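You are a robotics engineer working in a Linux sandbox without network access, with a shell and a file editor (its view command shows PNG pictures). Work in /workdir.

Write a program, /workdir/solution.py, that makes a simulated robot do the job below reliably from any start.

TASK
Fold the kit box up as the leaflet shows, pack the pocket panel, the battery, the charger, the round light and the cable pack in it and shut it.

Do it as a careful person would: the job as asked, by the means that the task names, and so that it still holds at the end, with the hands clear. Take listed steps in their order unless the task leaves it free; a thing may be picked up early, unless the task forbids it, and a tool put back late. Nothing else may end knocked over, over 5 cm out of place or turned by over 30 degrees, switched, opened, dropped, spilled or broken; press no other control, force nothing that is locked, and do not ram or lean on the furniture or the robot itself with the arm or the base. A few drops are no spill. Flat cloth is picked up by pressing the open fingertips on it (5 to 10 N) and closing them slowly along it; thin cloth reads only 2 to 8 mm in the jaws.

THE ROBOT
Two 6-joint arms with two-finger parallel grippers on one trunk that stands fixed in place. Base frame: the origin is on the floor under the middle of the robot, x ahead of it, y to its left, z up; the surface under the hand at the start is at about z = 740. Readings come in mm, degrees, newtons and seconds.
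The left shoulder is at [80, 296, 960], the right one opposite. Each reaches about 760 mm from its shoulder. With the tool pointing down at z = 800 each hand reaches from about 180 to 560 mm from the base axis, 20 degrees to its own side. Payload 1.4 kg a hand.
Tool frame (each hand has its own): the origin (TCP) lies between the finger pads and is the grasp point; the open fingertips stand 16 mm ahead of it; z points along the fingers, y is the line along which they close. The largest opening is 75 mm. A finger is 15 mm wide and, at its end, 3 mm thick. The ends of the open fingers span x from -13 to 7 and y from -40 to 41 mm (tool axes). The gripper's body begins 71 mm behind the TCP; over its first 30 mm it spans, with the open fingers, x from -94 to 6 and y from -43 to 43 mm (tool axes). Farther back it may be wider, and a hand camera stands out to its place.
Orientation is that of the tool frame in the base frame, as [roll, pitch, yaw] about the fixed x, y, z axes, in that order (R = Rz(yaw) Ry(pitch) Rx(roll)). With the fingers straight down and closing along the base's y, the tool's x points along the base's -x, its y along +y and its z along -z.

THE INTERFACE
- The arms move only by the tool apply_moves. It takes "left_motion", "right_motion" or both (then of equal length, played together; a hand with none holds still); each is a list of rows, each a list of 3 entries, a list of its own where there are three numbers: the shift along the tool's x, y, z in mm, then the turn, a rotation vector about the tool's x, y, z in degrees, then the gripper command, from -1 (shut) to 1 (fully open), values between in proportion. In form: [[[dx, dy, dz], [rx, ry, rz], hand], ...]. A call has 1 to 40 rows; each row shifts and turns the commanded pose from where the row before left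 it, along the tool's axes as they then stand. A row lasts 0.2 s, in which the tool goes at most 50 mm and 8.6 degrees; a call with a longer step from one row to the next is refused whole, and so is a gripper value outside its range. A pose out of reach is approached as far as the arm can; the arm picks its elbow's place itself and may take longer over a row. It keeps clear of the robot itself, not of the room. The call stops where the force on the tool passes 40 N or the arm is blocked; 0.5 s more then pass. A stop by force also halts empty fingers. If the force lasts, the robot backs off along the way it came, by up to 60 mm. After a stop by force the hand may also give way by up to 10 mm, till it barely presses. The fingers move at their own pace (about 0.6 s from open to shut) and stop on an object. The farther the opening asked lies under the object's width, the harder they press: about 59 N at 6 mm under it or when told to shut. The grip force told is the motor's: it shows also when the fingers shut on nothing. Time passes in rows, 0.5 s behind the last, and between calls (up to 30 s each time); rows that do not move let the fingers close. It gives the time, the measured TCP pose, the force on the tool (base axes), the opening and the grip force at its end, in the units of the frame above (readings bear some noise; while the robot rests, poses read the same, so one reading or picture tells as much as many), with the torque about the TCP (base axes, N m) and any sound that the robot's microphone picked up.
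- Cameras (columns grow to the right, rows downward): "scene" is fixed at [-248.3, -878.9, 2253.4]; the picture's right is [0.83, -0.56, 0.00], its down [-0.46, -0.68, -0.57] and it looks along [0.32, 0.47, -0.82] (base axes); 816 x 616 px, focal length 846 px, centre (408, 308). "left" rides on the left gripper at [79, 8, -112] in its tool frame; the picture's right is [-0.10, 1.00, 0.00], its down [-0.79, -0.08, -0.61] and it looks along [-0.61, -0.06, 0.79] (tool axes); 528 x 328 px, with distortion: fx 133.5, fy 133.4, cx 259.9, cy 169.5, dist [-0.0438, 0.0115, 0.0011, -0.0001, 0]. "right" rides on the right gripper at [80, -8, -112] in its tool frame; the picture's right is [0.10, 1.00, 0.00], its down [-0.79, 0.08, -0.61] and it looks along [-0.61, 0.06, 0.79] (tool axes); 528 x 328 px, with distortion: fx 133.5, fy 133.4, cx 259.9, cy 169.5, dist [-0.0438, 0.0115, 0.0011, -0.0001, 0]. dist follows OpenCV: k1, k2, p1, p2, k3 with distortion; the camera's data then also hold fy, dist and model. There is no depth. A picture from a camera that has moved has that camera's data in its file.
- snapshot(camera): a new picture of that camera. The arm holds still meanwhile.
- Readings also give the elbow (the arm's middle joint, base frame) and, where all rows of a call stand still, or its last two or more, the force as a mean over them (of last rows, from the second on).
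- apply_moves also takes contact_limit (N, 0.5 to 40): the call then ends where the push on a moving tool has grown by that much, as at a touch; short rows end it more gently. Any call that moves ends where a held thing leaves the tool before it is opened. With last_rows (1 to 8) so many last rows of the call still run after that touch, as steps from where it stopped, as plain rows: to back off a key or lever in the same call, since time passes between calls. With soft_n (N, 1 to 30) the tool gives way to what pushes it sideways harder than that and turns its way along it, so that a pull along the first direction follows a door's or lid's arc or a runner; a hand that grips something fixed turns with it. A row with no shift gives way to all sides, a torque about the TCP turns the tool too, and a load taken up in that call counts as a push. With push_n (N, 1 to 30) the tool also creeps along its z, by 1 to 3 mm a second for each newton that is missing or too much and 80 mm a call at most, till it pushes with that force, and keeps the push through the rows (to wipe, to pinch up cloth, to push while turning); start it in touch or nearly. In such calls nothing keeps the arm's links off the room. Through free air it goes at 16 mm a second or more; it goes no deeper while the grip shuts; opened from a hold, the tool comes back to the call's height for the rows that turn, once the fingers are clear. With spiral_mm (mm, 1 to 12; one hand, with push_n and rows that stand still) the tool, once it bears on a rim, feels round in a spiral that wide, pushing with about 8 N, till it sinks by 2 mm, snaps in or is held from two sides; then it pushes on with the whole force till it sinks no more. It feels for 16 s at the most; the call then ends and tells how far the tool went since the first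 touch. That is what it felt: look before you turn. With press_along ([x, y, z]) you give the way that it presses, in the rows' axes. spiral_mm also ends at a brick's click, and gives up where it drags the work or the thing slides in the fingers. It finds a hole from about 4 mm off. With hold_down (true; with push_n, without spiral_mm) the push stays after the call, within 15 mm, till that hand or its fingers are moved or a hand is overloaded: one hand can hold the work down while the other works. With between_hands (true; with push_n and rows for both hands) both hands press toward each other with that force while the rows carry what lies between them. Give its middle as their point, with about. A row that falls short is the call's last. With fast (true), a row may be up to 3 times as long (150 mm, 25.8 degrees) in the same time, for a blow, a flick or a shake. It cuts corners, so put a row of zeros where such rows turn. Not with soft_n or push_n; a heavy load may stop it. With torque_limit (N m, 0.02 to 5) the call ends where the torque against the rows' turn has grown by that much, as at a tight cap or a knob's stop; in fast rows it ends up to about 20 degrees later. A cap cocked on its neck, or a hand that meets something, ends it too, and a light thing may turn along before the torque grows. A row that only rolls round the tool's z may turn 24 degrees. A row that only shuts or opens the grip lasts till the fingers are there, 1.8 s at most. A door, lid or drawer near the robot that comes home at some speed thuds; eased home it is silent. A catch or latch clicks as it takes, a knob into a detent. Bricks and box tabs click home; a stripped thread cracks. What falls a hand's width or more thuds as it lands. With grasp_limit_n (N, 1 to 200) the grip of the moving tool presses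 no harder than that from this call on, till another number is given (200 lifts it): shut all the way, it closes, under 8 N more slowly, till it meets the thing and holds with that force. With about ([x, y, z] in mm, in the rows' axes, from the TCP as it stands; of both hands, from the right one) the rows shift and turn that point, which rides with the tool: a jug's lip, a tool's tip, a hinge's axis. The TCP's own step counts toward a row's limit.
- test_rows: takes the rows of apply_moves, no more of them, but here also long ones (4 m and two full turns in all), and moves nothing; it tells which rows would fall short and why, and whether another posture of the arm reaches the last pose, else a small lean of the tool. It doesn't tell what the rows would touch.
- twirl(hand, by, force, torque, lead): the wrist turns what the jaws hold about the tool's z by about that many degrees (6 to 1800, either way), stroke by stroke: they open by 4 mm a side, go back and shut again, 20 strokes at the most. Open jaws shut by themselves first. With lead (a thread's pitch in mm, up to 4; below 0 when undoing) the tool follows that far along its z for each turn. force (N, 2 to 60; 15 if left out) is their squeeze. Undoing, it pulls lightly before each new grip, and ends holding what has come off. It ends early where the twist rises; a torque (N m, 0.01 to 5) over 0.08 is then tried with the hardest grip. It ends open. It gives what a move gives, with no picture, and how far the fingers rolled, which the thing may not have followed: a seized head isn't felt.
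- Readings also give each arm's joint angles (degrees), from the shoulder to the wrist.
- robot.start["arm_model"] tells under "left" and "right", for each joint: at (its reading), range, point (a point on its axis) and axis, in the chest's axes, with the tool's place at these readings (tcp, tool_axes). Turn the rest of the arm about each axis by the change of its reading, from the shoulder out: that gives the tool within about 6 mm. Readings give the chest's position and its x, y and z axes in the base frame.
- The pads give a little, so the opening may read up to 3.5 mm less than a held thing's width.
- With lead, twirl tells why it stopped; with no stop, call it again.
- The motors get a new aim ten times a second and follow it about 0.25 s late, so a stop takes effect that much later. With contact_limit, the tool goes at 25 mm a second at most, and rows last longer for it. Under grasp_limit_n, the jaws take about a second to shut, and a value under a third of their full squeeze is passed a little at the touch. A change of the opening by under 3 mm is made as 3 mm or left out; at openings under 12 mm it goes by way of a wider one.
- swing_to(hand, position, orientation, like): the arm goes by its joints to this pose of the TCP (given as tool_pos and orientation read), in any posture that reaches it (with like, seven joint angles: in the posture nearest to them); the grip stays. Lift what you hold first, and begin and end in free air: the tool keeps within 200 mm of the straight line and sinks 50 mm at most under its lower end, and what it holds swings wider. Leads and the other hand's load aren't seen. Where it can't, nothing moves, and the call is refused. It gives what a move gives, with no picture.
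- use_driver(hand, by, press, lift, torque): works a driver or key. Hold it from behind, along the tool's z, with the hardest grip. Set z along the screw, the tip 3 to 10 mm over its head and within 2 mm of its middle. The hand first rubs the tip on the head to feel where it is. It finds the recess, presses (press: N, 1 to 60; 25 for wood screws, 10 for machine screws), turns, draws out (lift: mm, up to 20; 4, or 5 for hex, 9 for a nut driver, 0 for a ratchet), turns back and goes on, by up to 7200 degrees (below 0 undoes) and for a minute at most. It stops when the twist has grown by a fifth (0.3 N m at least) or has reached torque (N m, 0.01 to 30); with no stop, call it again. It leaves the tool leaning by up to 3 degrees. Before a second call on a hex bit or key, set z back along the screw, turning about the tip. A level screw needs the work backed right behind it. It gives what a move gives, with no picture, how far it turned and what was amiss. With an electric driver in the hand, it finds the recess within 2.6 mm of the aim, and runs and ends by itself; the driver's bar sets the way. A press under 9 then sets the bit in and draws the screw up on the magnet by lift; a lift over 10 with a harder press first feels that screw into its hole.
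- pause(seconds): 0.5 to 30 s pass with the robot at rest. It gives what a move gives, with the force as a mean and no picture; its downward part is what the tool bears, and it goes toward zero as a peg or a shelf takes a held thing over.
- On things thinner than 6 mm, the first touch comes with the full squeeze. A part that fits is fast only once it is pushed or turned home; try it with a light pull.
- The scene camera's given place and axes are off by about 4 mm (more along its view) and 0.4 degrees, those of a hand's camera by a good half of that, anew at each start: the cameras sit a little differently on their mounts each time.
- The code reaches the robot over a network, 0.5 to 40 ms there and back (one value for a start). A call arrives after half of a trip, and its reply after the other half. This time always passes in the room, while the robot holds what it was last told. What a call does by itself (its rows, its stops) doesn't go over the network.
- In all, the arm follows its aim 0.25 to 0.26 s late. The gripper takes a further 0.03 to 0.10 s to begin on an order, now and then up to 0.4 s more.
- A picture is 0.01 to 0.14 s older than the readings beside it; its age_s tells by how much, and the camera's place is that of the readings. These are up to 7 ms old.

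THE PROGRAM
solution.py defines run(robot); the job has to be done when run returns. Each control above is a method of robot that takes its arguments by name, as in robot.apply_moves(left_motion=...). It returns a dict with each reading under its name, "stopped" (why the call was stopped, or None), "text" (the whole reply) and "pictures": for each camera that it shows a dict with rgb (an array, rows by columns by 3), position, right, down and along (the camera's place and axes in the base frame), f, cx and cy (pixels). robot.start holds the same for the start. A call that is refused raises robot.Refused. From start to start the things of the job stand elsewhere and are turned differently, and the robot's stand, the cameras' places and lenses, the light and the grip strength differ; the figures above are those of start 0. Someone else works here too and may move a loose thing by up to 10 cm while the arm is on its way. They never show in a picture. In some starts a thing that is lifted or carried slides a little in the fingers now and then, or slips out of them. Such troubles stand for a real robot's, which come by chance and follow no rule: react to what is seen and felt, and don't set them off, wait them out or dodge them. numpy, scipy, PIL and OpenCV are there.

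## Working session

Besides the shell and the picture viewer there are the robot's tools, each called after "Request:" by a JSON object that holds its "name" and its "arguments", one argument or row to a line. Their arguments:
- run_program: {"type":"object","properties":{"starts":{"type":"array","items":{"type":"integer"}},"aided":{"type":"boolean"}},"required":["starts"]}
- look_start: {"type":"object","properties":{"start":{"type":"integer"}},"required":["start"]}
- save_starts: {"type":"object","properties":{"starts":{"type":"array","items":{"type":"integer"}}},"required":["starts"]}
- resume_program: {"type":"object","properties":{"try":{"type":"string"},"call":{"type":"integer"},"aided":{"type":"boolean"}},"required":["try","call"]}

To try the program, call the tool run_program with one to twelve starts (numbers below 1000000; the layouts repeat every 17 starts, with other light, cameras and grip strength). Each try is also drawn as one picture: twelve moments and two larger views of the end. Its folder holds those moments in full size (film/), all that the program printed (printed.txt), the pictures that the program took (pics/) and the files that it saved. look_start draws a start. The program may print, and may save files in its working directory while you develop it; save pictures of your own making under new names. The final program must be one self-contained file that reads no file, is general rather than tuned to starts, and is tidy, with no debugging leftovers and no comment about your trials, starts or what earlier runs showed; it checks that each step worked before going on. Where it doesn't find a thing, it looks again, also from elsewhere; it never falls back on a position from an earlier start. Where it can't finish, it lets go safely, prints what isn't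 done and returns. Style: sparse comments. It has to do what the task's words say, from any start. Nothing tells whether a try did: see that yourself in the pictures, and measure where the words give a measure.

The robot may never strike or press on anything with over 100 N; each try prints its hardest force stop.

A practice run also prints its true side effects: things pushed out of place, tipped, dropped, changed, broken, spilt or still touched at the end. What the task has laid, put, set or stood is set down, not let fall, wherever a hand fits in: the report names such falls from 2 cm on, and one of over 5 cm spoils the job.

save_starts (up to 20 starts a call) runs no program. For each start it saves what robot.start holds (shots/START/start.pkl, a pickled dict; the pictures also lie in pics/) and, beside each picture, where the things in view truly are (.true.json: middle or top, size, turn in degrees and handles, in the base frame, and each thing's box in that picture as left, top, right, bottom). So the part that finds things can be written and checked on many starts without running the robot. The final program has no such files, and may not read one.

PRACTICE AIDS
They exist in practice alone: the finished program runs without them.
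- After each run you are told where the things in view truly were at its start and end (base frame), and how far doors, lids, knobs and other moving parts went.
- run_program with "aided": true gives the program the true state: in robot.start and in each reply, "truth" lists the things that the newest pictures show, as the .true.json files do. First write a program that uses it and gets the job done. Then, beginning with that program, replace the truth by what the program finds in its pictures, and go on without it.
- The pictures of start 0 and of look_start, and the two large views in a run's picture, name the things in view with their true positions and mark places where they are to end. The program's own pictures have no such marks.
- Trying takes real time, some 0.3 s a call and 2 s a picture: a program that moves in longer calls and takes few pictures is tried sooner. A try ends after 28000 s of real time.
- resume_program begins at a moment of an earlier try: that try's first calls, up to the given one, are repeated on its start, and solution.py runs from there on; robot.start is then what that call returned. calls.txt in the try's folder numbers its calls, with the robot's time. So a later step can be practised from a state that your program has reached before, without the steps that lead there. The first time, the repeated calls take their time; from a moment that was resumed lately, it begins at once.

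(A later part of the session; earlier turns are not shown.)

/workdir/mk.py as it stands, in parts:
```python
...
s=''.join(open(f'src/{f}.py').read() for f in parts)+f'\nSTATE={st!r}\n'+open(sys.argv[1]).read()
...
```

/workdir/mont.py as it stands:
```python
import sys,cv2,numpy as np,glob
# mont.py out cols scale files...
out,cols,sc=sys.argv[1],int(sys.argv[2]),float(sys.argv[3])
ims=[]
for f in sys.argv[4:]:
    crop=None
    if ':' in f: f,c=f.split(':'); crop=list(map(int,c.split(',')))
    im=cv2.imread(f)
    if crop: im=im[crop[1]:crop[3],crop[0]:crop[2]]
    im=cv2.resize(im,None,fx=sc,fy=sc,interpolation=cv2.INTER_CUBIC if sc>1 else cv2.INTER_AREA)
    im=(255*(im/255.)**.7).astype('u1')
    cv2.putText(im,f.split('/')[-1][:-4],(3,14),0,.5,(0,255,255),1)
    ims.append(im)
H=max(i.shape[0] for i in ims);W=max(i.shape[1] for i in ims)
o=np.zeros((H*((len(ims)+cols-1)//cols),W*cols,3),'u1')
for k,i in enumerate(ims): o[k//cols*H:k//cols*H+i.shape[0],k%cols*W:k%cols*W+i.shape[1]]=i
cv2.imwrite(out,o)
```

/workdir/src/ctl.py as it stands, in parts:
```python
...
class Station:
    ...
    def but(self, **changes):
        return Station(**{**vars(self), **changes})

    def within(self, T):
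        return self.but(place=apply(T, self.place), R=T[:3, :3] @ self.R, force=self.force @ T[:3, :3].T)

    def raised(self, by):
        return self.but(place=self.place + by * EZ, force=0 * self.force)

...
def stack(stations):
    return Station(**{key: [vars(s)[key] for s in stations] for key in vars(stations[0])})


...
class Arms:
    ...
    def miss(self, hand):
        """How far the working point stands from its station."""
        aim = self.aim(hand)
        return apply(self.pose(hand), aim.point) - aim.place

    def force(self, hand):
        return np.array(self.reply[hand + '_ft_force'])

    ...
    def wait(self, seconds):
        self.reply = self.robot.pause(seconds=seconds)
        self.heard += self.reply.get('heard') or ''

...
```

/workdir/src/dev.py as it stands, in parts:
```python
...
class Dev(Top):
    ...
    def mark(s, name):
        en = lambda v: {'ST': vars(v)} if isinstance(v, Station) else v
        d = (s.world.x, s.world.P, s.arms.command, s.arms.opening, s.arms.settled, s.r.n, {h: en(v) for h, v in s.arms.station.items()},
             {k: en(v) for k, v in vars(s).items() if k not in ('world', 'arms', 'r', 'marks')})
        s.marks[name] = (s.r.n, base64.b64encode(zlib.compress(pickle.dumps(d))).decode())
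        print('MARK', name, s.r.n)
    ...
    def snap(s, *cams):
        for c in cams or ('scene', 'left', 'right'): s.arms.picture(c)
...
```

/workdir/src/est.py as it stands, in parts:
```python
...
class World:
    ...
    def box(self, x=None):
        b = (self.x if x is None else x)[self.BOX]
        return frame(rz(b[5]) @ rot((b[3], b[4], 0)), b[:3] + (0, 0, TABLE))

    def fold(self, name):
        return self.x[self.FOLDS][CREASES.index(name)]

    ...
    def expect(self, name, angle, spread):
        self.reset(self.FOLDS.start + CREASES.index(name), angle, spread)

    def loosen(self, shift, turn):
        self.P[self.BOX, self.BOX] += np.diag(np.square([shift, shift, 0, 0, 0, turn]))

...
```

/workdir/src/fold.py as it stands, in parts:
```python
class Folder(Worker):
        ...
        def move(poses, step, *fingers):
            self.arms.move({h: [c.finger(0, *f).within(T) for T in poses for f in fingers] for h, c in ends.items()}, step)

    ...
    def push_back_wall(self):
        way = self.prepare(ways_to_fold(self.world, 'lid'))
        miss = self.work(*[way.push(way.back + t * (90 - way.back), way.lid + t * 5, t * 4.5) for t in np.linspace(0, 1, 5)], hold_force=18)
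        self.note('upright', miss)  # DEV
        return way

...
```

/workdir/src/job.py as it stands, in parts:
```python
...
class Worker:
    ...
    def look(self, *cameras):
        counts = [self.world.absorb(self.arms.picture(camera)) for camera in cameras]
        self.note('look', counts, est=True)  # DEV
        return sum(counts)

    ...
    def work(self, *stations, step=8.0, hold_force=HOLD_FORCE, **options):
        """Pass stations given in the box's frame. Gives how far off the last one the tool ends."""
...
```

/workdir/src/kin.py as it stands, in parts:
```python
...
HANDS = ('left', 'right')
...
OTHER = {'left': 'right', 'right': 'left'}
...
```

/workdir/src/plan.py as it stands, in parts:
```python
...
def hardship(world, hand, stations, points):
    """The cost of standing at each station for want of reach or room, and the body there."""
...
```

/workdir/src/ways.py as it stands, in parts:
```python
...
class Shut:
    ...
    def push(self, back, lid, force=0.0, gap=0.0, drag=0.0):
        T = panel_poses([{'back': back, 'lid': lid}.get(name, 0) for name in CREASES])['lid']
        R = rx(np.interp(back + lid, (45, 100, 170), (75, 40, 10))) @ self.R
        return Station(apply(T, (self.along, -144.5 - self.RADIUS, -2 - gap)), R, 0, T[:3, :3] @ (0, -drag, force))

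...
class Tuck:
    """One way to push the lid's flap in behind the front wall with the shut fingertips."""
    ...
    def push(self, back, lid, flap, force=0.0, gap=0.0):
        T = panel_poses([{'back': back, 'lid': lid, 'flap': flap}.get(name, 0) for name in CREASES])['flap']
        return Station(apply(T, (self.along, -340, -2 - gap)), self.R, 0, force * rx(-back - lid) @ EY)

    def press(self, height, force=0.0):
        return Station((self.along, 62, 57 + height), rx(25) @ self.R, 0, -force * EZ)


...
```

```bash
cd /workdir && cat src/ways.py src/job.py
```

```text
def grid(xs, ys):
    return np.array([(x, y, CARD + 1) for x in xs for y in ys], float)


BASE_SPOTS = grid((-60, -30, 0, 30, 60), (-60, -30, 0, 30, 60))
LID_SPOTS = grid((-60, -30, 0, 30, 60), (-275, -250, -225, -200))
# Folded card springs back by more than a third: how far each panel is bent over, and for how many seconds.
OVERFOLD = {'side': (148, 9), 'fear': (150, 2), 'bear': (160, 8), 'wing': (158, 8), 'flap': (108, 6)}


def set_after(angle):
    return 0.63 * (angle - 12)


class Lift:
    """One way to raise a panel that lies on the table: places on its outer face, and a finger that pushes there."""
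    TILT, SEAT, YIELD = 7, 10, 18

    def __init__(self, name, along, flip, lean=0):
        parent, point, self.axis, outline = PANELS[name]
        self.name, self.flip, self.cost = name, flip, abs(lean) / 4
        self.out = np.cross(EZ, self.axis)
        self.hinge = point + along * abs(self.axis)
        reach = (outline - point[:2]) @ self.out[:2]
        self.length = 111.5 if name == 'front' else reach.max()
        self.width = np.ptp(outline[reach < 0.1] @ self.axis[:2])
        self.R = rot(-self.TILT * self.axis) @ rot(lean * self.out) @ np.array([-flip * self.axis, flip * self.out, -EZ]).T
        self.floor = 0.0
        self.spots = BASE_SPOTS if parent == 'base' else LID_SPOTS
        self.spot_costs = np.square((self.spots - self.hinge) @ self.axis / 50)
        self.moving = [name] + [other for other in CREASES if PANELS[other][0] == name]
        self.tag = f'{self.hinge[:2]} flip {self.flip} lean {lean}'  # DEV

    def place(self, angle, radius):
        return self.hinge + rot(self.axis * angle) @ (radius * self.out - CARD / 2 * EZ) + self.floor * EZ

    def torque(self, bend):
        """N mm with which the crease resists at so many degrees past its set."""
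        return self.width * np.clip(bend / self.YIELD, 0, 1) * 1.62

    def finger(self, angle, beyond=0.0, inward=0.0, onward=0.0, overlap=0.0, opening=75):
        """The outer finger's inner face, so far beyond the panel's edge."""
        force = rot(self.axis * angle) @ (onward * EZ - inward * self.out)
        point = TIP + (0, self.flip * opening / 2, -overlap)
        return Station(self.place(angle, self.length + beyond), self.R, opening, force, point)

    def above(self, height):
        return self.finger(0, 3 + height * np.tan(np.radians(self.TILT))).raised(height)

    def pry(self, angle, inward):
        return self.finger(angle, 0, inward, min(self.torque(angle) / self.length, 5.5))

    def bend(self, angle):
        """The panel's edge rides on the finger's face, and later the finger's tip on the panel's face."""
        overlap, opening = np.interp(angle, (self.SEAT, 70), (5.5, 12)), np.interp(angle, (45, 80), (75, 30))
        torque = self.torque(angle - self.SEAT) * np.interp(angle, (60, 130), (1, 0.85))
        if self.name.startswith('side'):
            torque += np.interp(angle, (136, 148), (0, 280))  # its ears meet the blank
        if angle + self.TILT >= 90:
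            return self.finger(angle, -overlap, 0, torque / (self.length - overlap), 0, opening)
        return self.finger(angle, 0, np.interp(angle, (30, 80), (6.5, 0)), torque / self.length, overlap, opening)

    def sketch(self):
        return [self.above(25), self.above(0), self.pry(0, 9), self.bend(22), self.bend(45),
                self.bend(90), *self.ending()]

    def ending(self):
        return [self.bend(OVERFOLD[self.name[:4]][0])]

    def swept(self):
        return [{self.name: angle} for angle in (60, 90, 115, OVERFOLD[self.name[:4]][0])]


class Roll(Lift):
    """Raises the front wall, and with the inner finger rolls the inner wall down behind it."""
    SEAT, YIELD = 3.2, 30

    def __init__(self, *way):
        super().__init__(*way)
        self.moving = ['front', 'top', 'inner', 'fear+', 'fear-']

    def place(self, angle, radius):
        return super().place(angle, radius - np.interp(angle, (10, 30), (0, 3.5)))

    def shove(self, angle, force):
        return self.finger(angle, -13, 0, force, 0, 60).but(point=TIP - EY * self.flip * 33)

    def roll(self, angle, force=7.0, squeeze=0.0):
        top = min(0.55 * angle, angle / 4 + 45)
        inner = panel_poses([{'front': 90, 'top': top, 'inner': angle - top}.get(name, 0) for name in CREASES])['inner']
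        place = apply(inner, (self.hinge[0], 190, 0))
        opening = max(93 - place[1] + np.interp(angle, (90, 115), (12, 0)) - squeeze, 0) if angle >= 90 else 60
        R = rx(np.interp(angle, (0, 60, 110, 150), (0, 14, 14, 7))) @ self.R
        edge = opening / 2 + np.interp(angle, (60, 100), (3, 0))
        return Station(place, R, opening, inner[:3, 2] * force, TIP - EY * self.flip * edge)

    def clasp(self, height, opening, lift=0.0):
        """The outer finger against the front wall."""
        return Station((self.hinge[0], 93, height + self.floor), rx(self.TILT) @ self.R, opening, lift * EZ,
                       TIP + EY * self.flip * opening / 2)

    def pinch(self, height, down=0.0):
        return self.clasp(height, 10, -down).but(opening=0)

    def astride(self, height):
        return self.clasp(height, 10).but(opening=34)

    def ending(self):
        return [self.roll(30), self.roll(90), self.roll(130), self.clasp(8, 28)]

    def swept(self):
        return [dict(front=90, top=angle, inner=angle) for angle in (30, 45, 60)]


class Rear(Lift):
    """Raises the back wall and the lid together, by the lid's far end."""
    TILT, SEAT, YIELD = 30, 2.2, 45

    def __init__(self, *way):
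        super().__init__(*way)
        self.length = 227.7
        self.moving = ['back', 'lid', 'flap', 'wing+', 'wing-']

    def place(self, angle, radius):
        return super().place(angle, radius - 1.8e-3 * angle ** 2)

    def pry(self, angle, inward):
        return super().pry(angle, inward * np.interp(angle, (2, 12), (1, 0.5)))

    def bend(self, angle):
        inward, overlap = np.interp(angle, (20, 50), (3.5, 0)), np.interp(angle, (self.SEAT, 50), (5.5, 20))
        return self.finger(angle, 0, inward, self.torque(angle) / self.length, overlap)

    def sketch(self):
        return [self.above(45), self.above(0), self.pry(0, 9), *map(self.bend, (22, 45, 70, 100))]

    def swept(self):
        return [dict(back=62, lid=52)]


class Shut:
    """One way to push the lid over with the shut fingertips, near its crease."""
    name, moving, RADIUS = 'lid', ['back', 'lid', 'flap', 'wing+', 'wing-'], 40
    held = ['front', 'top', 'inner', 'fear+', 'fear-']
    spots = np.array([(x, 89, 56.5) for x in (-60, -30, 0, 30, 60)])

    def __init__(self, world, along, flip, lean):
        self.back, self.lid, self.along, self.cost = world.fold('back'), world.fold('lid'), along, abs(lean) / 10
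        self.R = ry(lean) @ rz(90 + 90 * flip) @ DOWN
        self.spot_costs = np.square((self.spots[:, 0] - along) / 40)
        self.tag = f'{along} flip {flip} lean {lean}'  # DEV

    def push(self, back, lid, force=0.0, gap=0.0, drag=0.0):
        T = panel_poses([{'back': back, 'lid': lid}.get(name, 0) for name in CREASES])['lid']
        R = rx(np.interp(back + lid, (45, 100, 170), (75, 40, 10))) @ self.R
        return Station(apply(T, (self.along, -144.5 - self.RADIUS, -2 - gap)), R, 0, T[:3, :3] @ (0, -drag, force))

    def sketch(self):
        return [self.push(self.back, self.lid, gap=20), self.push(70, self.lid, 3), self.push(90, 40, 4), self.push(90, 90, 8)]

    def swept(self):
        return [dict(back=90, lid=lid) for lid in (30, 45)]


class Tuck:
    """One way to push the lid's flap in behind the front wall with the shut fingertips."""

    def __init__(self, along, flip, lean):
        self.along, self.R, self.cost = along, rx(-55) @ ry(lean) @ rz(90 + 90 * flip) @ DOWN, abs(lean) / 10 + abs(along) / 30

    def push(self, back, lid, flap, force=0.0, gap=0.0):
        T = panel_poses([{'back': back, 'lid': lid, 'flap': flap}.get(name, 0) for name in CREASES])['flap']
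        return Station(apply(T, (self.along, -340, -2 - gap)), self.R, 0, force * rx(-back - lid) @ EY)

    def press(self, height, force=0.0):
        return Station((self.along, 62, 57 + height), rx(25) @ self.R, 0, -force * EZ)


class Twist:
    """One way to take an ear from above and turn it in with the wrist, all the way or as a first stroke."""
    spots, spot_costs = BASE_SPOTS, 0 * BASE_SPOTS[:, 0]

    def __init__(self, world, name, flip, lean, skew, last):
        self.world, self.name, self.flip, self.lean = world, name, flip, lean
        self.first, self.last = world.fold(name) + skew, last
        self.sx, self.sy = np.sign(PANELS[name][1][:2])
        self.moving, self.cost = [name, PANELS[name][0]], abs(lean) / 10 + skew / 10 + 5 * (last < 120)
        self.tag = f'flip {flip} lean {lean} skew {skew} last {last}'  # DEV

    def grip(self, angle, opening):
        out = rz(self.sx * self.sy * angle) @ EY * self.sy
        R = np.array([self.flip * out, self.flip * np.cross(out, EZ), -EZ]).T @ ry(self.lean)
        return Station((self.sx * 101.5, self.sy * 88.3, 39) + out * (36 + 3 * self.flip), R, opening)

    def astride(self):
        place = self.grip(self.world.fold(self.name), 0).place
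        return self.grip(self.first, 40).but(place=place + EX * self.sx * 45 * cosd(self.world.fold(self.moving[1])))

    def sketch(self):
        return [self.astride().raised(35), self.astride(), *[self.grip(a, 10) for a in np.linspace(self.first, self.last, 7)],
                self.grip(set_after(self.last), 36).raised(30)]

    def swept(self):
        return [{self.name: angle} for angle in (60, 90, 120, 150)]


def ways_to_fold(world, name):
    flips, leans = (-1, 1), (0, -12, 12)
    if name == 'front':
        return [Roll(name, *way) for way in product((-15, 0, 15), flips)]
    if name == 'back':
        return [Rear(name, *way) for way in product((-30, 0, 30), flips, (0, -12, 12, -24, 24))]
    if name == 'lid':
        return [Shut(world, *way) for way in product((-30, 0, 30), flips, (0, -15, 15, -30, 30))]
    if 'ear' in name:
        lasts = [OVERFOLD[name[:4]][0]] + [80] * int(world.fold(name) < 20)
        return [Twist(world, name, *way) for way in product(flips, leans, (0, 15), lasts)]
    alongs = {'side': (-70, -35, 0, 35, 70), 'flap': (-50, -25, 0, 25, 50), 'wing': (-48, -18, 12)}[name[:4]]
    return [Lift(name, *way) for way in product(alongs, flips, leans)]


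HOLD_FORCE = 24.0
HOLD_TURNS, HOLD_TILTS = leanings((0, 15, 30, 42))


class Worker:
    """One hand works on the box while the other holds it down."""

    def __init__(self, robot):
        self.world = World()
        self.arms = Arms(robot, self.world)
        self.things = np.zeros((0, 3))
        self.hand = self.hold = None

    def obstacles(self, without=(), **folds):
        return np.vstack([self.things, card_points(self.world, without, **folds)])

    def travel(self, goals):
        """Take the hands through free air to stations or joint angles."""
        arms = self.arms
        stations = {h: goal for h, goal in goals.items() if isinstance(goal, Station)}
        ends = {**goals, **{h: self.world.joints_for(h, s.pose()) for h, s in stations.items()}}
        openings = {**arms.opening, **{h: s.opening for h, s in stations.items()}}
        if min(slack(q) for q in ends.values()) < -1:
            raise Failed('a place is out of reach')
        routes = find_routes(self.world, {h: arms.commanded(h) for h in HANDS}, ends, openings, self.obstacles())
        if not arms.swing(routes, openings):
            raise Failed('an arm was held up on its way')

    def look(self, *cameras):
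        counts = [self.world.absorb(self.arms.picture(camera)) for camera in cameras]
        self.note('look', counts, est=True)  # DEV
        return sum(counts)

    def choose(self, ways):
        """The best hand and way, and a station that holds the box down meanwhile."""
        box, spots = self.world.box(), ways[0].spots
        stations = stack([stack(way.sketch()) for way in ways]).within(box)
        holds = Station(spots[:, None, None] + np.outer((0, 70), EZ), HOLD_TURNS[:, None], 0,
                        np.outer((-HOLD_FORCE, 0), EZ)).within(box)
        standing, best = self.obstacles(ways[0].moving), (np.inf,)
        swept = np.unique(np.vstack([self.obstacles(getattr(ways[0], 'held', ()), **folds) for folds in [{}] + ways[0].swept()]), axis=0)
        for hand in HANDS:
            costs, balls = hardship(self.world, hand, stations, standing)
            costs = costs.max(1) + [way.cost for way in ways]
            held, hold_balls = hardship(self.world, OTHER[hand], holds, swept)
            held = held.max(-1) + np.square(HOLD_TILTS / 40)
            for i in np.argsort(costs)[:10]:
                least = costs[i] + held + ways[i].spot_costs[:, None]
                for spot, turn in zip(*np.unravel_index(np.argsort(least, None)[:1500], least.shape)):
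                    if least[spot, turn] > best[0] - 0.2:
                        break
                    total = least[spot, turn] + 2 * shortfall(room_between(hold_balls[spot, turn, :, None], balls[i]).min(), 45)
                    if total < best[0]:
                        best = total, hand, ways[i], Station(spots[spot], HOLD_TURNS[turn], 0)
                        more = costs[i], held[spot, turn], HOLD_TILTS[turn]  # DEV
        print('choose', ways[0].name, best[1], best[2].tag, 'cost', np.array([best[0], *more]), 'spot', best[3].place[:2])  # DEV
        if best[0] > 45:
            raise Failed('the hands find no room')
        return best[1:]

    def prepare(self, ways):
        """Bring one hand to the start of the best way and hold the box down with the other."""
        self.hand, way, hold = self.choose(ways)
        holder, box = OTHER[self.hand], self.world.box()
        self.travel({self.hand: way.sketch()[0].within(box), holder: hold.raised(70).within(box)})
        self.look(*HANDS)
        hold = hold.within(self.world.box())
        self.arms.move({holder: [hold.raised(12), hold.raised(4), hold, hold.but(force=-8 * EZ)]}, step=25)
        self.hold = hold.but(place=hold.place + self.arms.miss(holder))
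        self.note('hold', self.arms.miss(holder))  # DEV
        if abs(self.arms.miss(holder)[2]) > 9:
            raise Failed('the holding hand does not bear on the card')
        return way

    def work(self, *stations, step=8.0, hold_force=HOLD_FORCE, **options):
        """Pass stations given in the box's frame. Gives how far off the last one the tool ends."""
        box = self.world.box()
        paths = {self.hand: [s.within(box) for s in stations]}
        if self.hold:
            paths[OTHER[self.hand]] = [self.hold.but(force=(*-0.8 * s.force[:2], -hold_force)) for s in paths[self.hand]]
        for _ in range(5):
            if self.arms.move(paths, step, **options):
                return self.arms.miss(self.hand) @ box[:3, :3]
            if not self.arms.lost_grip():
                break
            # Card that gives way between the fingers reads as a lost grip.
            paths = {hand: path[-1:] for hand, path in paths.items()}
        raise Failed('a hand was held up')

    def withdraw(self, height=75):
        """Ease off and lift both hands clear of the walls."""
        paths = {}
        for hand in HANDS:
            aim = self.arms.aim(hand)
            rise = max(TABLE + height - aim.place[2], 0)
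            while rise > 0 and slack(self.world.joints_for(hand, aim.raised(rise).pose())) < 0:
                rise = max(rise - 5, 0)
            paths[hand] = [aim.raised(0), aim.raised(rise / 8), aim.raised(rise)]
        self.arms.move(paths, step=25)
        self.hold = None
        self.world.loosen(3, 1)
```

```bash
cd /workdir && cat src/fold.py src/dev.py src/logr.py mk.py exp/f1.py show.sh sh2.sh tmp/lib.py
```

```text
class Folder(Worker):
    def slide(self, goal):
        """Shift the flat blank between a fingertip at each of its ends."""
        box, ends = self.world.box(), {}
        for name, hand, alongs in zip(('front', 'flap'), HANDS[::1 if box[1, 1] > 0 else -1],
                                      ((-85, -25, 0, 25, 85), (-65, -30, 0, 30, 65))):
            creases = [Lift(name, *way) for way in product(alongs, (-1, 1))]
            stations = stack([stack([c.finger(0, 8).raised(35).within(box), c.finger(0, 8).within(box),
                                     c.finger(0, 0, 3).within(goal)]) for c in creases])
            costs = hardship(self.world, hand, stations, self.things)[0].max(1) + [abs(c.hinge[0]) / 60 for c in creases]
            ends[hand] = creases[costs.argmin()]

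        def move(poses, step, *fingers):
            self.arms.move({h: [c.finger(0, *f).within(T) for T in poses for f in fingers] for h, c in ends.items()}, step)

        self.travel({h: c.finger(0, 8).raised(35).within(box) for h, c in ends.items()})
        self.look(*HANDS)
        box = self.world.box()
        self.arms.move({h: [c.finger(0, 6).raised(5).within(box)] for h, c in ends.items()})
        move([box], 3, (6,), (6, 0, -3))
        for hand, crease in ends.items():
            crease.floor = self.arms.miss(hand)[2] + 0.7
        self.note('ends', [(c.tag, float(round(c.floor, 1))) for c in ends.values()])  # DEV
        move([box], 3, (0,), (0, 3))
        move([between(box, goal, t) for t in np.linspace(0, 1, 5)], 12, (0, 3))
        self.note('slid', *[self.arms.miss(h) for h in HANDS])  # DEV
        self.arms.move({h: [c.finger(0, 0).raised(1).within(goal), c.finger(0, 6).raised(8).within(goal),
                            c.finger(0, 8).raised(35).within(goal)] for h, c in ends.items()})
        self.world.x[World.BOX][[0, 1, 5]] = *goal[:2, 3], atan2d(goal[1, 0], goal[0, 0])
        self.world.loosen(10, 2)
        self.look(*HANDS)

    def lift_edge(self, crease):
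        """Work a flat panel's edge off the table by friction until the fingertip fits under it."""
        finger = crease.finger
        miss = self.work(*map(crease.above, (12, 4, 0)), finger(0, 3, 0, -3), step=14)
        self.note('down', miss)  # DEV
        crease.floor = miss[2]
        miss = self.work(finger(0, 0, 9, -1.5), finger(0, 0, 9, -1), *[crease.pry(angle, 9) for angle in (2, 5, 8)])
        self.note('pry1', miss)  # DEV
        if miss @ crease.out < -10:
            raise Failed('the finger slipped over the edge')
        miss = self.work(finger(3, 0, 6), finger(2), finger(2, 2), finger(0, 2, 0, -2), finger(0, 2, 0, -2),
                         finger(0, 0, 8, -2), finger(0, 0, 8, -1), *[crease.pry(angle, 8.5) for angle in (2, 6, 12, 20, 28)])
        self.note('pry2', miss)  # DEV
        if miss @ crease.out < -10:
            raise Failed('the finger slipped over the edge')
        seat = crease.SEAT
        self.work(finger(seat + 5, 0, 5, 1), finger(seat, 0, 1), finger(seat, 4), finger(seat, 4, overlap=5.5))
        self.note('rel')  # DEV
        miss = self.work(*[crease.bend(angle) for angle in (seat, seat, 15, 22, 30, 45)], step=6)
        self.note('45', miss)  # DEV
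        if miss @ crease.out < -14:
            raise Failed('the finger slipped over the edge')

    def fold_flat(self, name):
        """Raise a panel that lies on the table, and bend it so far over that it springs back to upright."""
        most, seconds = OVERFOLD[name[:4]]
        way = self.prepare(ways_to_fold(self.world, name))
        self.world.expect(name, 0, 5)
        self.lift_edge(way)
        miss = self.work(*[way.bend(angle) for angle in (*np.linspace(55, most - 12, 8), most)], step=10)
        self.note('over', miss)  # DEV
        station = way.bend(most)
        for _ in range(round(seconds / 1.5)):
            ahead = miss @ unit(station.force)
            station = station.but(force=unit(station.force) * np.clip(0.88 * np.linalg.norm(station.force) - 0.7 * ahead, 3, 14))
            miss = self.work(*[station] * 5)
            self.note('held', round(ahead, 1), station.force)  # DEV
        back = [way.bend(most - by) for by in (6, 14, 24, 38)]
        self.work(*[s.but(force=s.force * share) for s, share in zip(back, (0.4, 0.2, 0, 0))],
                  way.finger(set_after(most), -8, opening=55), way.finger(set_after(most) - 25, -2, opening=60), step=10)
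        self.withdraw()
        self.world.expect(name, 0.64 * (most - 12), 6)
        for ear in way.moving[1:]:
            self.world.expect(ear, -12, 8)
        self.look(*HANDS)

    def fold_ear(self, name):
        way = self.prepare(ways_to_fold(self.world, name))
        rest = set_after(way.last)
        self.work(way.astride().raised(20), way.astride(), step=12, hold_force=12)
        miss = self.work(*[way.grip(way.first, 0)] * 3, *[way.grip(a, 0) for a in np.linspace(way.first, way.last, 8)],
                         step=20, hold_force=14)
        self.note('ear', miss)  # DEV
        self.arms.wait(OVERFOLD[name[:4]][1] if way.last > 120 else 4)
        self.work(*[way.grip(a, 0) for a in np.linspace(way.last, rest, 4)[1:]], *[way.grip(rest, 36)] * 3, step=20, hold_force=12)
        self.withdraw()
        self.world.expect(name, rest, 5)
        self.look(*HANDS)
        if way.last < 120:
            self.fold_ear(name)

    def fold_front(self):
        """Raise the front wall, roll the inner wall over the ears, and press its tabs into their slots."""
        way = self.prepare(ways_to_fold(self.world, 'front'))
        self.lift_edge(way)
        miss = self.work(*[way.bend(angle) for angle in (55, 65, 75, 85, 95, 105)], step=12)
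        self.note('up', miss)  # DEV
        self.work(way.finger(90, -10, 0, 1.5, 0, 40), way.finger(70, -6, opening=60), way.finger(45, 0, opening=60),
                  way.shove(60, 0).raised(35), way.shove(35, 0).but(place=way.place(35, 130)), way.shove(35, 0), step=15)
        self.note('behind')  # DEV
        miss = self.work(*[way.shove(a, 3.3) for a in (60, 75, 90, 100)], *[way.roll(a) for a in (40, 55, 70, 90)], step=12)
        self.note('roll90', miss)  # DEV
        down = [way.roll(a) for a in (105, 120, 135, 148)]
        miss = self.work(*[s.but(force=s.force * (1, 0, 1) + (0, -3, 0)) for s in down], step=6)
        self.note('roll148', miss)  # DEV
        self.work(way.clasp(8, 28, -10), *[way.pinch(8)] * 6, step=4)
        self.note('squeezed')  # DEV
        self.seat_tabs(way)
        self.withdraw()
        for name in ('front', 'top', 'inner', 'side+', 'side-', 'fear+', 'fear-'):
            self.world.expect(name, 90, 1)
        self.look(*HANDS)

    def seat_tabs(self, way):
        """Stroke the inner wall down in a light grip, then press on its top, till the tabs have clicked."""
        self.arms.heard, top = '', Station((way.hinge[0], 85, 57 + way.floor), way.R, 0)
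        for _ in range(3):
            self.work(way.astride(15), *[way.astride(15)] * 2, step=15)
            self.work(*[way.pinch(15)] * 8, *[way.pinch(13, 24)] * 3, grasp_limit_n=8)
            self.note('stroked')  # DEV
            self.work(*[way.astride(10)] * 3, way.astride(72), *[top.raised(15)] * 2, top.raised(3), top,
                      *[top.but(force=-22 * EZ)] * 3, top, top.raised(15), step=15, hold_force=20, grasp_limit_n=200)
            self.note('pressed')  # DEV
            if 'click' in self.arms.heard:
                return
            self.work(*[way.astride(72)] * 3)
        raise Failed('the tabs did not click into their slots')

    def fold_back(self):
        way = self.prepare(ways_to_fold(self.world, 'back'))
        self.lift_edge(way)
        miss = self.work(*map(way.bend, (60, 75, 90, 100)), step=15)
        self.note('100', miss)  # DEV
        self.arms.wait(6)
        self.work(*[way.bend(angle).but(force=0 * EZ) for angle in (85, 70, 55)], way.finger(50, 15), way.finger(45, 40), step=15)
        self.withdraw()
        self.world.expect('back', 30, 6)
        self.world.expect('lid', 24, 6)
        self.look(*HANDS, 'scene')

    def push_back_wall(self):
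        way = self.prepare(ways_to_fold(self.world, 'lid'))
        miss = self.work(*[way.push(way.back + t * (90 - way.back), way.lid + t * 5, t * 4.5) for t in np.linspace(0, 1, 5)], hold_force=18)
        self.note('upright', miss)  # DEV
        return way

    def crease_back(self):
        way = self.push_back_wall()
        self.arms.wait(5)
        self.work(way.push(70, way.lid, 1.5), way.push(50, way.lid), way.push(45, way.lid, gap=20), hold_force=18)
        self.withdraw()
        self.world.expect('back', 47, 5)
        self.world.expect('lid', way.lid, 3)
        self.look(*HANDS, 'scene')


import base64, zlib, traceback
def _note(j, tag, *more, est=False):
    r = j.arms.robot; a = j.arms; w = j.world; extra = ''
    if est:
        extra = f"| est {w.x[World.BOX][[0, 1, 5]]} " + ' '.join(f"{n}={w.fold(n):.0f}~{np.sqrt(w.P[68 + i, 68 + i]):.0f}" for i, n in enumerate(CREASES) if abs(w.fold(n)) > 1.5)
    elif j.hand: extra = f"F {a.force(j.hand) @ w.box()[:3, :3]} w{a.width(j.hand):.0f}"
    print(f"{a.reply['clock']:.0f}s", tag, *more, r.state(), extra, *[f'[{k}]' for k in ('click', 'thud', 'crack') if k in a.reply['text']])
Worker.note = _note
Top = globals().get('Job', globals().get('Packer', Folder))
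class Dev(Top):
    def __init__(s, robot):
        super().__init__(robot); s.r = robot; s.marks = {}
        if STATE:
            d = pickle.loads(zlib.decompress(base64.b64decode(STATE)))
            un = lambda v: Station(**v['ST']) if isinstance(v, dict) and 'ST' in v else v
            s.world.x, s.world.P, s.arms.command, s.arms.opening, s.arms.settled, robot.n = d[:6]
            s.arms.station = {h: un(v) for h, v in d[6].items()}
            vars(s).update({k: un(v) for k, v in d[7].items()})
    def mark(s, name):
        en = lambda v: {'ST': vars(v)} if isinstance(v, Station) else v
        d = (s.world.x, s.world.P, s.arms.command, s.arms.opening, s.arms.settled, s.r.n, {h: en(v) for h, v in s.arms.station.items()},
             {k: en(v) for k, v in vars(s).items() if k not in ('world', 'arms', 'r', 'marks')})
        s.marks[name] = (s.r.n, base64.b64encode(zlib.compress(pickle.dumps(d))).decode())
        print('MARK', name, s.r.n)
    def truebox(s):
        b = s.r.truth['kit box']; return np.array([*b['centre'][:2], 0, 0, 0, wrap(b['yaw'] + 180)])
    def truecal(s):
        w = s.world
        s.travel(REST)
        w.reset(World.BOX, s.truebox(), [.3, .3, 0, 0, 0, .3])
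        s.look('scene')
        c = apply(w.box(), (0, -75, 0))
        for side, pitch, roll, z in [(0, 0, 0, 130), (25, -20, 80, 90), (0, -30, -80, 90), (30, 10, -60, 60), (-15, 0, 70, 60), (0, -35, 0, 60)]:
            goals = {}
            for h in HANDS:
                k = SIDE[h]; p = c + w.box()[:3, 1] * np.sign(w.box()[1, 1]) * k * 170 + (0, 0, z)
                q = ik(h, frame(rz(atan2d(p[1] - 300 * k, p[0] - 60)) @ ry(pitch) @ rx(-k * side) @ rz(-k * roll) @ DOWN, p))
                if slack(q) > 5: goals[h] = q
            if goals: s.travel(goals); print([w.absorb(s.arms.picture(h)) for h in goals], end=' ')
        s.mark('cal')
    def snap(s, *cams):
        for c in cams or ('scene', 'left', 'right'): s.arms.picture(c)
def run(robot):
    import sys; keep = sys.stdout; sys.stdout = open('out.txt', 'w')
    robot = Logged(robot); d = Dev(robot)
    try: main(d)
    except Failed as e: print('FAILED', e, [f.name for f in traceback.extract_tb(e.__traceback__)][2:])
    except Exception: print(traceback.format_exc()[-700:])
    finally: robot.save(); pickle.dump(d.marks, open('marks.pkl', 'wb')); sys.stdout.close(); sys.stdout = keep


import pickle, time
np.set_printoptions(precision=1, suppress=True, linewidth=200)
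class Logged:
    def __init__(s, robot):
        s.r = robot; s.start = robot.start; s.Refused = robot.Refused
        s.log = [('start', {}, s.strip(robot.start))]; s.n = 0; s.t0 = time.time()
        s.truth = {t['name']: t for t in robot.start.get('truth', [])}; s.fresh = set(s.truth)
    def strip(s, r):
        r = dict(r); r['pictures'] = {k: {a: b for a, b in v.items() if a != 'rgb'} for k, v in r.get('pictures', {}).items()}
        return r
    def __getattr__(s, name):
        def f(**kw):
            r = getattr(s.r, name)(**kw); s.n += 1
            s.log.append((name, kw, s.strip(r)))
            s.fresh = set()
            for t in r.get('truth', []): s.truth[t['name']] = t; s.fresh.add(t['name'])
            return r
        return f
    def save(s):
        pickle.dump(s.log, open('log.pkl', 'wb')); print('real', round(time.time() - s.t0), 'cpu', round(time.process_time()))
    def state(s):
        if not s.truth: return ''
        b = s.truth['kit box']
        return f"#{s.n} b{b['centre'][0]:.0f},{b['centre'][1]:.0f},{wrap(b['yaw'] + 180):.0f}{' TILT%d' % b['tilt'] if b['tilt'] else ''} " + ' '.join(''.join(w[0] for w in n.split()[2:]).replace('bw','BW').replace('fw','FW') + f"={s.truth[n]['now']:.0f}" for n in sorted(s.truth) if 'now' in s.truth[n] and s.changed(n))
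    told = {}
    def changed(s, n):
        if abs(s.truth[n]['now'] - s.told.get(n, 0)) < 1.3: return False
        s.told[n] = s.truth[n]['now']; return True
import sys,pickle,glob,os
# mk.py exp.py [run mark]
st=None
if len(sys.argv)>2:
    f=glob.glob(f'runs/{sys.argv[2]}*/marks.pkl')[0]
    n,st=pickle.load(open(f,'rb'))[sys.argv[3]];print('resume',os.path.dirname(f),'at call',n)
parts=[f for f in ['kin','box','est','see','ctl','plan','ways','job','fold','pack','top','logr','dev'] if os.path.exists(f'src/{f}.py')]
s=''.join(open(f'src/{f}.py').read() for f in parts)+f'\nSTATE={st!r}\n'+open(sys.argv[1]).read()
compile(s,'solution.py','exec');open('solution.py','w').write(s)
def main(d):
    d.fold_back();d.mark('raised');d.crease_back();d.mark('back')
    w,a=d.world,d.arms
    way=d.push_back_wall();h2=OTHER[d.hand];box=w.box()
    tk=[Tuck(*x) for x in product((-30,0,30),(-1,1),(0,-15,15,-30,30))]
    st=stack([stack([t.push(90,66,60,0,35),t.push(88,68,112,5),t.push(88,79,112,5),t.press(30),t.press(0,5)]) for t in tk]).within(box)
    c=hardship(w,h2,st,d.things)[0].max(1)+[t.cost for t in tk];t=tk[c.argmin()];print(c.min(),t.along)
    up=d.hold.raised(8)
    a.move({h2:[d.hold,up,up.but(place=up.place+box[:3,1]*50)]});d.hold=None;d.note('left')
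    a.move({h2:[t.push(90,66,60,0,45).within(box)]},25)
    m=d.work(way.push(90,50,4),way.push(90,66,3.5));d.note('66',m)
    w.expect('back',89,2);w.expect('lid',66,5);d.look(*HANDS,'scene');d.mark('half')
    l=w.fold('lid');f=w.fold('flap');box=w.box()
    for (b_,l_,f_,F,gap),N in [((90,l,f,0,12),3.5),((90,l,f,0.5,0),3.5),((89,68,80,2.5,0),3.5),((89,68,97,4,0),3.5),((88,69,112,5.5,0),3.5),((88,74,112,5.5,0),4),((88,79,112,5.5,0),5),((88,80,95,1,0),6),((88,80,90,0,10),6)]:
        a.move({h2:[t.push(b_,l_,f_,F,gap).within(box)],d.hand:[way.push(90,l_ if F>1 else 66,N,drag=-F/3).within(box)]},6);d.note('tuck',round(l_),round(f_),a.miss(h2),a.miss(d.hand),a.force(h2))
    a.move({h2:[t.push(88,80,90,0,15).raised(35).within(box)],d.hand:[way.push(90,78,0,25).within(box)]});d.note('free')
    d.snap()
    a.move({h2:[s.within(box) for s in (t.press(45),t.press(25,1),t.press(0,2))]},8);d.note('pressed',a.miss(h2),a.force(h2))
    a.move({h2:[t.press(45).within(box)]});d.note('off');a.wait(20);d.snap();d.note('end')
grep -v -E "s hold |s held |s down |s rel |MARK${2:+|$2}" runs/$1*/out.txt | grep -v -E "look.*,-?[0-9]+  \|" | sed -E 's/\| est .*//' | cut -c1-170
cat runs/$1*/out.txt | sed -E 's/(front|top|inner|side.|.ear.|wing.)=[0-9]+~[0-9]+ ?//g' | cut -c1-${2:-160}
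import pickle,glob,json,sys,os,time
for f in ['kin','box','est','see','ctl','plan','ways','job','fold','pack','top']:
    if os.path.exists(f'/workdir/src/{f}.py'): exec(compile(open(f'/workdir/src/{f}.py').read(),f'/workdir/src/{f}.py','exec'))
np.set_printoptions(precision=1,suppress=True,linewidth=200)
def truth(s):
    t=json.load(open(glob.glob(f'/workdir/shots/{s}/pics/*scene.true.json')[0]))
    return {x['name']:x for x in t['things']}
def start(s): return pickle.load(open(f'/workdir/shots/{s}/start.pkl','rb'))
def truebox(s):
    b=truth(s)['kit box'];return frame(rz(b['yaw']+180),(*b['centre'][:2],740))
class FakeRobot:
    """ideal arms, no pictures"""
    Refused=RuntimeError
    def __init__(s,st):
        s.start=start(st);s.T={h:read_pose(s.start,h) for h in HANDS};s.w={h:75 for h in HANDS};s.log=[(0,0,{})];s.n=0;s.t=0
    def reply(s):
        r={'text':'','stopped':None,'clock':s.t}
        for h in HANDS:
            r[h+'_tool_pos']=s.T[h][:3,3];r[h+'_orientation']=Rotation.from_matrix(s.T[h][:3,:3]).as_euler('xyz',degrees=True);r[h+'_grip_width']=s.w[h];r[h+'_ft_force']=[0,0,0]
        return r
    def pause(s,seconds): s.t+=seconds;return s.reply()
    def apply_moves(s,fast=False,**k):
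        for h in HANDS:
            for d,r,g in k.get(h+'_motion',[]):
                assert np.linalg.norm(d)<=50*(1+2*fast) and np.linalg.norm(r)<=8.6*(1+2*fast),(d,r)
                s.T[h]=s.T[h]@frame(rot(r),d);s.w[h]=(g+1)*37.5;n=len(k[h+'_motion'])
        s.t+=n*.2+.5;s.n+=1
        return s.reply()
def fake(cls,x,y,yaw):
    j=cls(FakeRobot(3));j.world.x[World.BOX]=x,y,0,0,0,yaw
    j.look=lambda *a:100;j.note=lambda *a,**k:0;j.arms.miss=lambda h:np.zeros(3)
    return j
```

```bash
cd /workdir && cat > exp/f2.py <<'E'
def main(d):
    w,a=d.world,d.arms
    way=d.push_back_wall();h2=OTHER[d.hand];box=w.box()
    m=d.work(way.push(90,30,4.5),way.push(90,50,4),hold_force=18);d.note('50',m)
    tk=[Tuck(*x) for x in product((-30,0,30),(-1,1),(0,-15,15,-30,30))]
    st=stack([stack([t.push(90,66,60,0,35),t.push(88,68,112,5),t.push(88,79,112,5),t.press(30),t.press(0,5)]) for t in tk]).within(box)
    c=hardship(w,h2,st,d.things)[0].max(1)+[t.cost for t in tk];t=tk[c.argmin()];print(c.min(),t.along)
    m=d.work(way.push(90,50,4,drag=-2),hold_force=18);d.note('50',m)
    up=d.hold.raised(8)
    a.move({h2:[d.hold,up,up.but(place=up.place+box[:3,1]*50)]});d.hold=None;d.note('left')
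    a.move({h2:[t.push(90,66,60,0,45).within(box)]},25)
    m=d.work(way.push(90,66,3.5));d.note('66',m)
    w.expect('back',89,2);w.expect('lid',66,5);w.loosen(3,1);d.look(*HANDS,'scene');d.mark('half')
    l=w.fold('lid');f=w.fold('flap');box=w.box()
    for (b_,l_,f_,F,gap),N in [((90,l,f,0,12),3.5),((90,l,f,0.5,0),3.5),((89,68,80,2.5,0),3.5),((89,68,97,4,0),3.5),((88,69,112,5.5,0),3.5),((88,74,112,5.5,0),4),((88,79,112,5.5,0),5),((88,80,95,1,0),6),((88,80,90,0,10),6)]:
        a.move({h2:[t.push(b_,l_,f_,F,gap).within(box)],d.hand:[way.push(90,l_ if F>1 else 66,N,drag=F/3).within(box)]},6);d.note('tuck',round(l_),round(f_),a.miss(h2),a.miss(d.hand),a.force(h2))
    a.move({h2:[t.push(88,80,90,0,15).raised(35).within(box)],d.hand:[way.push(90,78,0,25).within(box)]});d.note('free')
    d.snap()
    a.move({h2:[s.within(box) for s in (t.press(45),t.press(25,1),t.press(0,2))]},8);d.note('pressed',a.miss(h2),a.force(h2))
    a.move({h2:[t.press(45).within(box)]});d.note('off');a.wait(20);d.snap();d.note('end')
E
python3 mk.py exp/f2.py 048 back
```

```text
resume runs/048_start3 at call 228
```

Request:
{"name": "resume_program", "arguments": {
  "try": "runs/048_start3",
  "call": 228,
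  "aided": true
}}

```text
start 3: the program ran to its end; ended at 513 s after 32 calls; force stops 0; side effects: none; picture: runs/049_start3/film.png
truly, at the start (base frame, mm): kit box middle [418.0, 99.0, 741.0], turned 176.0 degrees; pocket panel middle [614.0, -240.0, 748.0], turned 37.0 degrees; kit box inside top [418.0, 97.0, 743.0], turned 176.0 degrees; battery middle [360.0, -354.0, 749.0], turned -117.0 degrees; charger middle [642.0, 182.0, 749.0], turned -112.0 degrees; round light middle [500.0, 467.0, 749.0], turned 55.0 degrees; cable pack middle [312.0, 369.0, 749.0], turned -174.0 degrees; kit box right front ear middle [298.0, 225.0, 741.0], turned to -0.0 degrees (shut 90.0, open 0.0); kit box front wall middle [426.0, 217.0, 741.0], turned to -0.0 degrees (shut 90.0, open 0.0); kit box wall top middle [428.0, 246.0, 741.0], turned to -0.0 degrees (shut 90.0, open 0.0); kit box inner wall middle [430.0, 276.0, 741.0], turned to -0.0 degrees (shut 90.0, open 0.0); kit box right side middle [290.0, 107.0, 741.0], turned to 0.0 degrees (shut 90.0, open 0.0); kit box lid flap middle [395.0, -240.0, 741.0], turned to 0.0 degrees (shut 90.0, open 0.0); kit box left front ear middle [554.0, 207.0, 741.0], turned to -0.0 degrees (shut 90.0, open 0.0); kit box right back ear middle [282.0, -10.0, 741.0], turned to 0.0 degrees (shut 90.0, open 0.0); kit box left side middle [546.0, 90.0, 741.0], turned to 0.0 degrees (shut 90.0, open 0.0)
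truly, at the end (base frame, mm): kit box middle [369.0, 102.0, 741.0], turned -178.0 degrees; pocket panel middle [614.0, -240.0, 748.0], turned 37.0 degrees; battery middle [360.0, -354.0, 749.0], turned -117.0 degrees; charger middle [642.0, 182.0, 749.0], turned -112.0 degrees; round light middle [500.0, 467.0, 749.0], turned 55.0 degrees; cable pack middle [312.0, 369.0, 749.0], turned -174.0 degrees; kit box wall top middle [366.0, 190.0, 795.0], turned to 88.1 degrees (shut 90.0, open 0.0); kit box lid middle [369.0, 95.0, 794.0], turned to 92.8 degrees (shut 90.0, open 0.0); kit box lid flap middle [367.0, 182.0, 771.0], turned to 87.0 degrees (shut 90.0, open 0.0); kit box inner wall middle [366.0, 186.0, 769.0], turned to 91.2 degrees (shut 90.0, open 0.0); kit box front wall middle [366.0, 194.0, 768.0], turned to 89.5 degrees (shut 90.0, open 0.0); kit box back wall middle [371.0, 9.0, 768.0], turned to 87.8 degrees (shut 90.0, open 0.0); kit box right lid wing middle [276.0, 95.0, 773.0], turned to 102.1 degrees (shut 90.0, open 0.0); kit box right front ear middle [294.0, 188.0, 768.0], turned to 89.6 degrees (shut 90.0, open 0.0); kit box right side middle [267.0, 99.0, 768.0], turned to 90.2 degrees (shut 90.0, open 0.0); kit box left side middle [471.0, 105.0, 768.0], turned to 89.4 degrees (shut 90.0, open 0.0)
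truly, parts that move: kit box right front ear turns from 90 (shut) to 0 (open) degrees: -0 at the start, -0 to 89.6 on the way, 89.6 at the end; kit box front wall turns from 90 (shut) to 0 (open) degrees: -0 at the start, -0 to 90.5 on the way, 89.5 at the end; kit box wall top turns from 90 (shut) to 0 (open) degrees: -0 at the start, -0 to 88.1 on the way, 88.1 at the end; kit box inner wall turns from 90 (shut) to 0 (open) degrees: -0 at the start, -0 to 91.3 on the way, 91.2 at the end; kit box right side turns from 90 (shut) to 0 (open) degrees: 0 at the start, 0 to 90.3 on the way, 90.2 at the end; kit box lid flap turns from 90 (shut) to 0 (open) degrees: 0 at the start, 0 to 104.7 on the way, 87 at the end; kit box left front ear turns from 90 (shut) to 0 (open) degrees: -0 at the start, -0 to -0 on the way, -0 at the end; kit box right back ear turns from 90 (shut) to 0 (open) degrees: 0 at the start, 0 to 94.6 on the way, 94.6 at the end
```

```bash
cd /workdir && sh sh2.sh 049 200; ls runs/049*/ runs/049*/pics | tail -30
```

```text
choose lid right -30 flip -1 lean 0 cost [ 0.5  0.   0.5 15. ] spot [-30.  89.]
route cost 12.5
461s look [210, 0] #231 b368,100,2 BW=41 FW=90 iw=91 llw=102 l=8 lf=68 rbe=95 rlw=102 wt=88 | est [367.7 101.5   2.7] back=42~1 lid=7~1 flap=66~0 
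463s hold [-2.1  1.3 -0. ] #232 b368,100,2 rs=90 F [-0.6  0.8  1. ] w0
467s upright [0.9 5.2 3.5] #233 b368,100,2 TILT1 BW=90 lbe=90 l=15 F [-2.3 -2.4 -0.2] w0
468s 50 [1.1 0.8 0.3] #234 b368,100,2 l=48 F [ 1.3 -1.2  2.7] w0
0.0 0
469s 50 [ 1.7  1.5 -0.1] #235 b368,100,2  F [1.7 1.8 3.6] w0
472s left #236 b368,100,2 l=49 F [-0.4 -1.   2.8] w0
475s 66 [1.3 2.3 0.7] #238 b369,103,2 lbe=93 l=61 F [-1.  -3.   3.1] w0
475s look [234, 183, 0] #241 b369,103,2 ls=89 | est [366.3 103.9   2.5] back=90~1 lid=62~1 flap=66~0 
MARK half 241
477s tuck 62 66 [-2.6  2.3 -0.8] [ 2.7  2.6 -0. ] [ 0.8  1.3 -1. ] #242 b369,105,2 l=63 F [ 1.3 -0.6  1.7] w0
479s tuck 62 66 [-0.9  1.   0.6] [3.  2.9 0. ] [ 0.6  0.1 -0.3] #243 b369,105,2  F [-1.4 -3.3  2.4] w0
480s tuck 68 80 [-1.7  0.7  1. ] [ 2.2  4.4 -0.7] [-1.9  0.2  2. ] #244 b368,105,2 l=67 lf=77 F [-2.6 -3.5  1.4] w0
481s tuck 68 97 [-1.7  0.9 -0.1] [2.8 4.3 0.3] [1.3 3.6 0.4] #245 b369,104,2 l=69 lf=90 F [3.2 0.6 2.5] w0
482s tuck 69 112 [-1.3  0.6 -0.6] [2.1 2.9 0.9] [-1.7  3.7  0.9] #246 b369,103,2 BW=88 l=71 lf=104 F [-1.5 -3.7  2.1] w0
483s tuck 74 112 [-1.4 -0.5 -0.2] [2.3 2.2 0.5] [-0.3  3.   0.3] #247 b369,103,2 l=77 F [-2.4 -5.1  3. ] w0
484s tuck 79 112 [-1.3 -0.  -0.5] [2.  1.9 0. ] [-0.1  3.8  0. ] #248 b369,103,2 l=81 F [-2.  -4.4  3.1] w0
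485s tuck 80 95 [-1.4  0.1 -0.3] [ 4.3  6.5 -4.8] [-1.3 -1.   0.1] #249 b369,102,2 lf=92 F [ 2.8  1.2 -0.3] w0
486s tuck 80 90 [-2.4 -0.  -0.4] [ 4.4  5.4 -4.9] [ 1.5 -0.3 -0.8] #250 b369,102,2  F [-0.6  0.9 -0.5] w0
487s free #251 b369,102,2  F [-3.4 -2.6  0. ] w0
491s pressed [-1.7  2.7 -1.5] [-0.3 -0.1  1.1] #255 b369,102,2 l=93 lf=87 F [-1.1 -1.7 -0.3] w0
492s off #256 b369,102,2  F [-1.1 -1.2  0.1] w0
512s end #260 b369,102,2 rfe=90 F [ 0.1 -0.3  0.7] w0
real 83 cpu 5
out.txt
pics
printed.txt
solution.py

runs/049_start3/pics:
281_scene.json
281_scene.png
283_left.json
283_left.png
284_right.json
284_right.png
292_left.json
292_left.png
293_right.json
293_right.png
294_scene.json
294_scene.png
305_scene.json
305_scene.png
306_left.json
306_left.png
307_right.json
307_right.png
311_scene.json
311_scene.png
312_left.json
312_left.png
313_right.json
313_right.png
```

```bash
cd /workdir && P=runs/049_start3/pics && python3 mont.py tmp/m.png 2 1.5 $P/292_left.png $P/293_right.png $P/306_left.png $P/307_right.png $P/312_left.png $P/313_right.png
```

```text
(no output)
```

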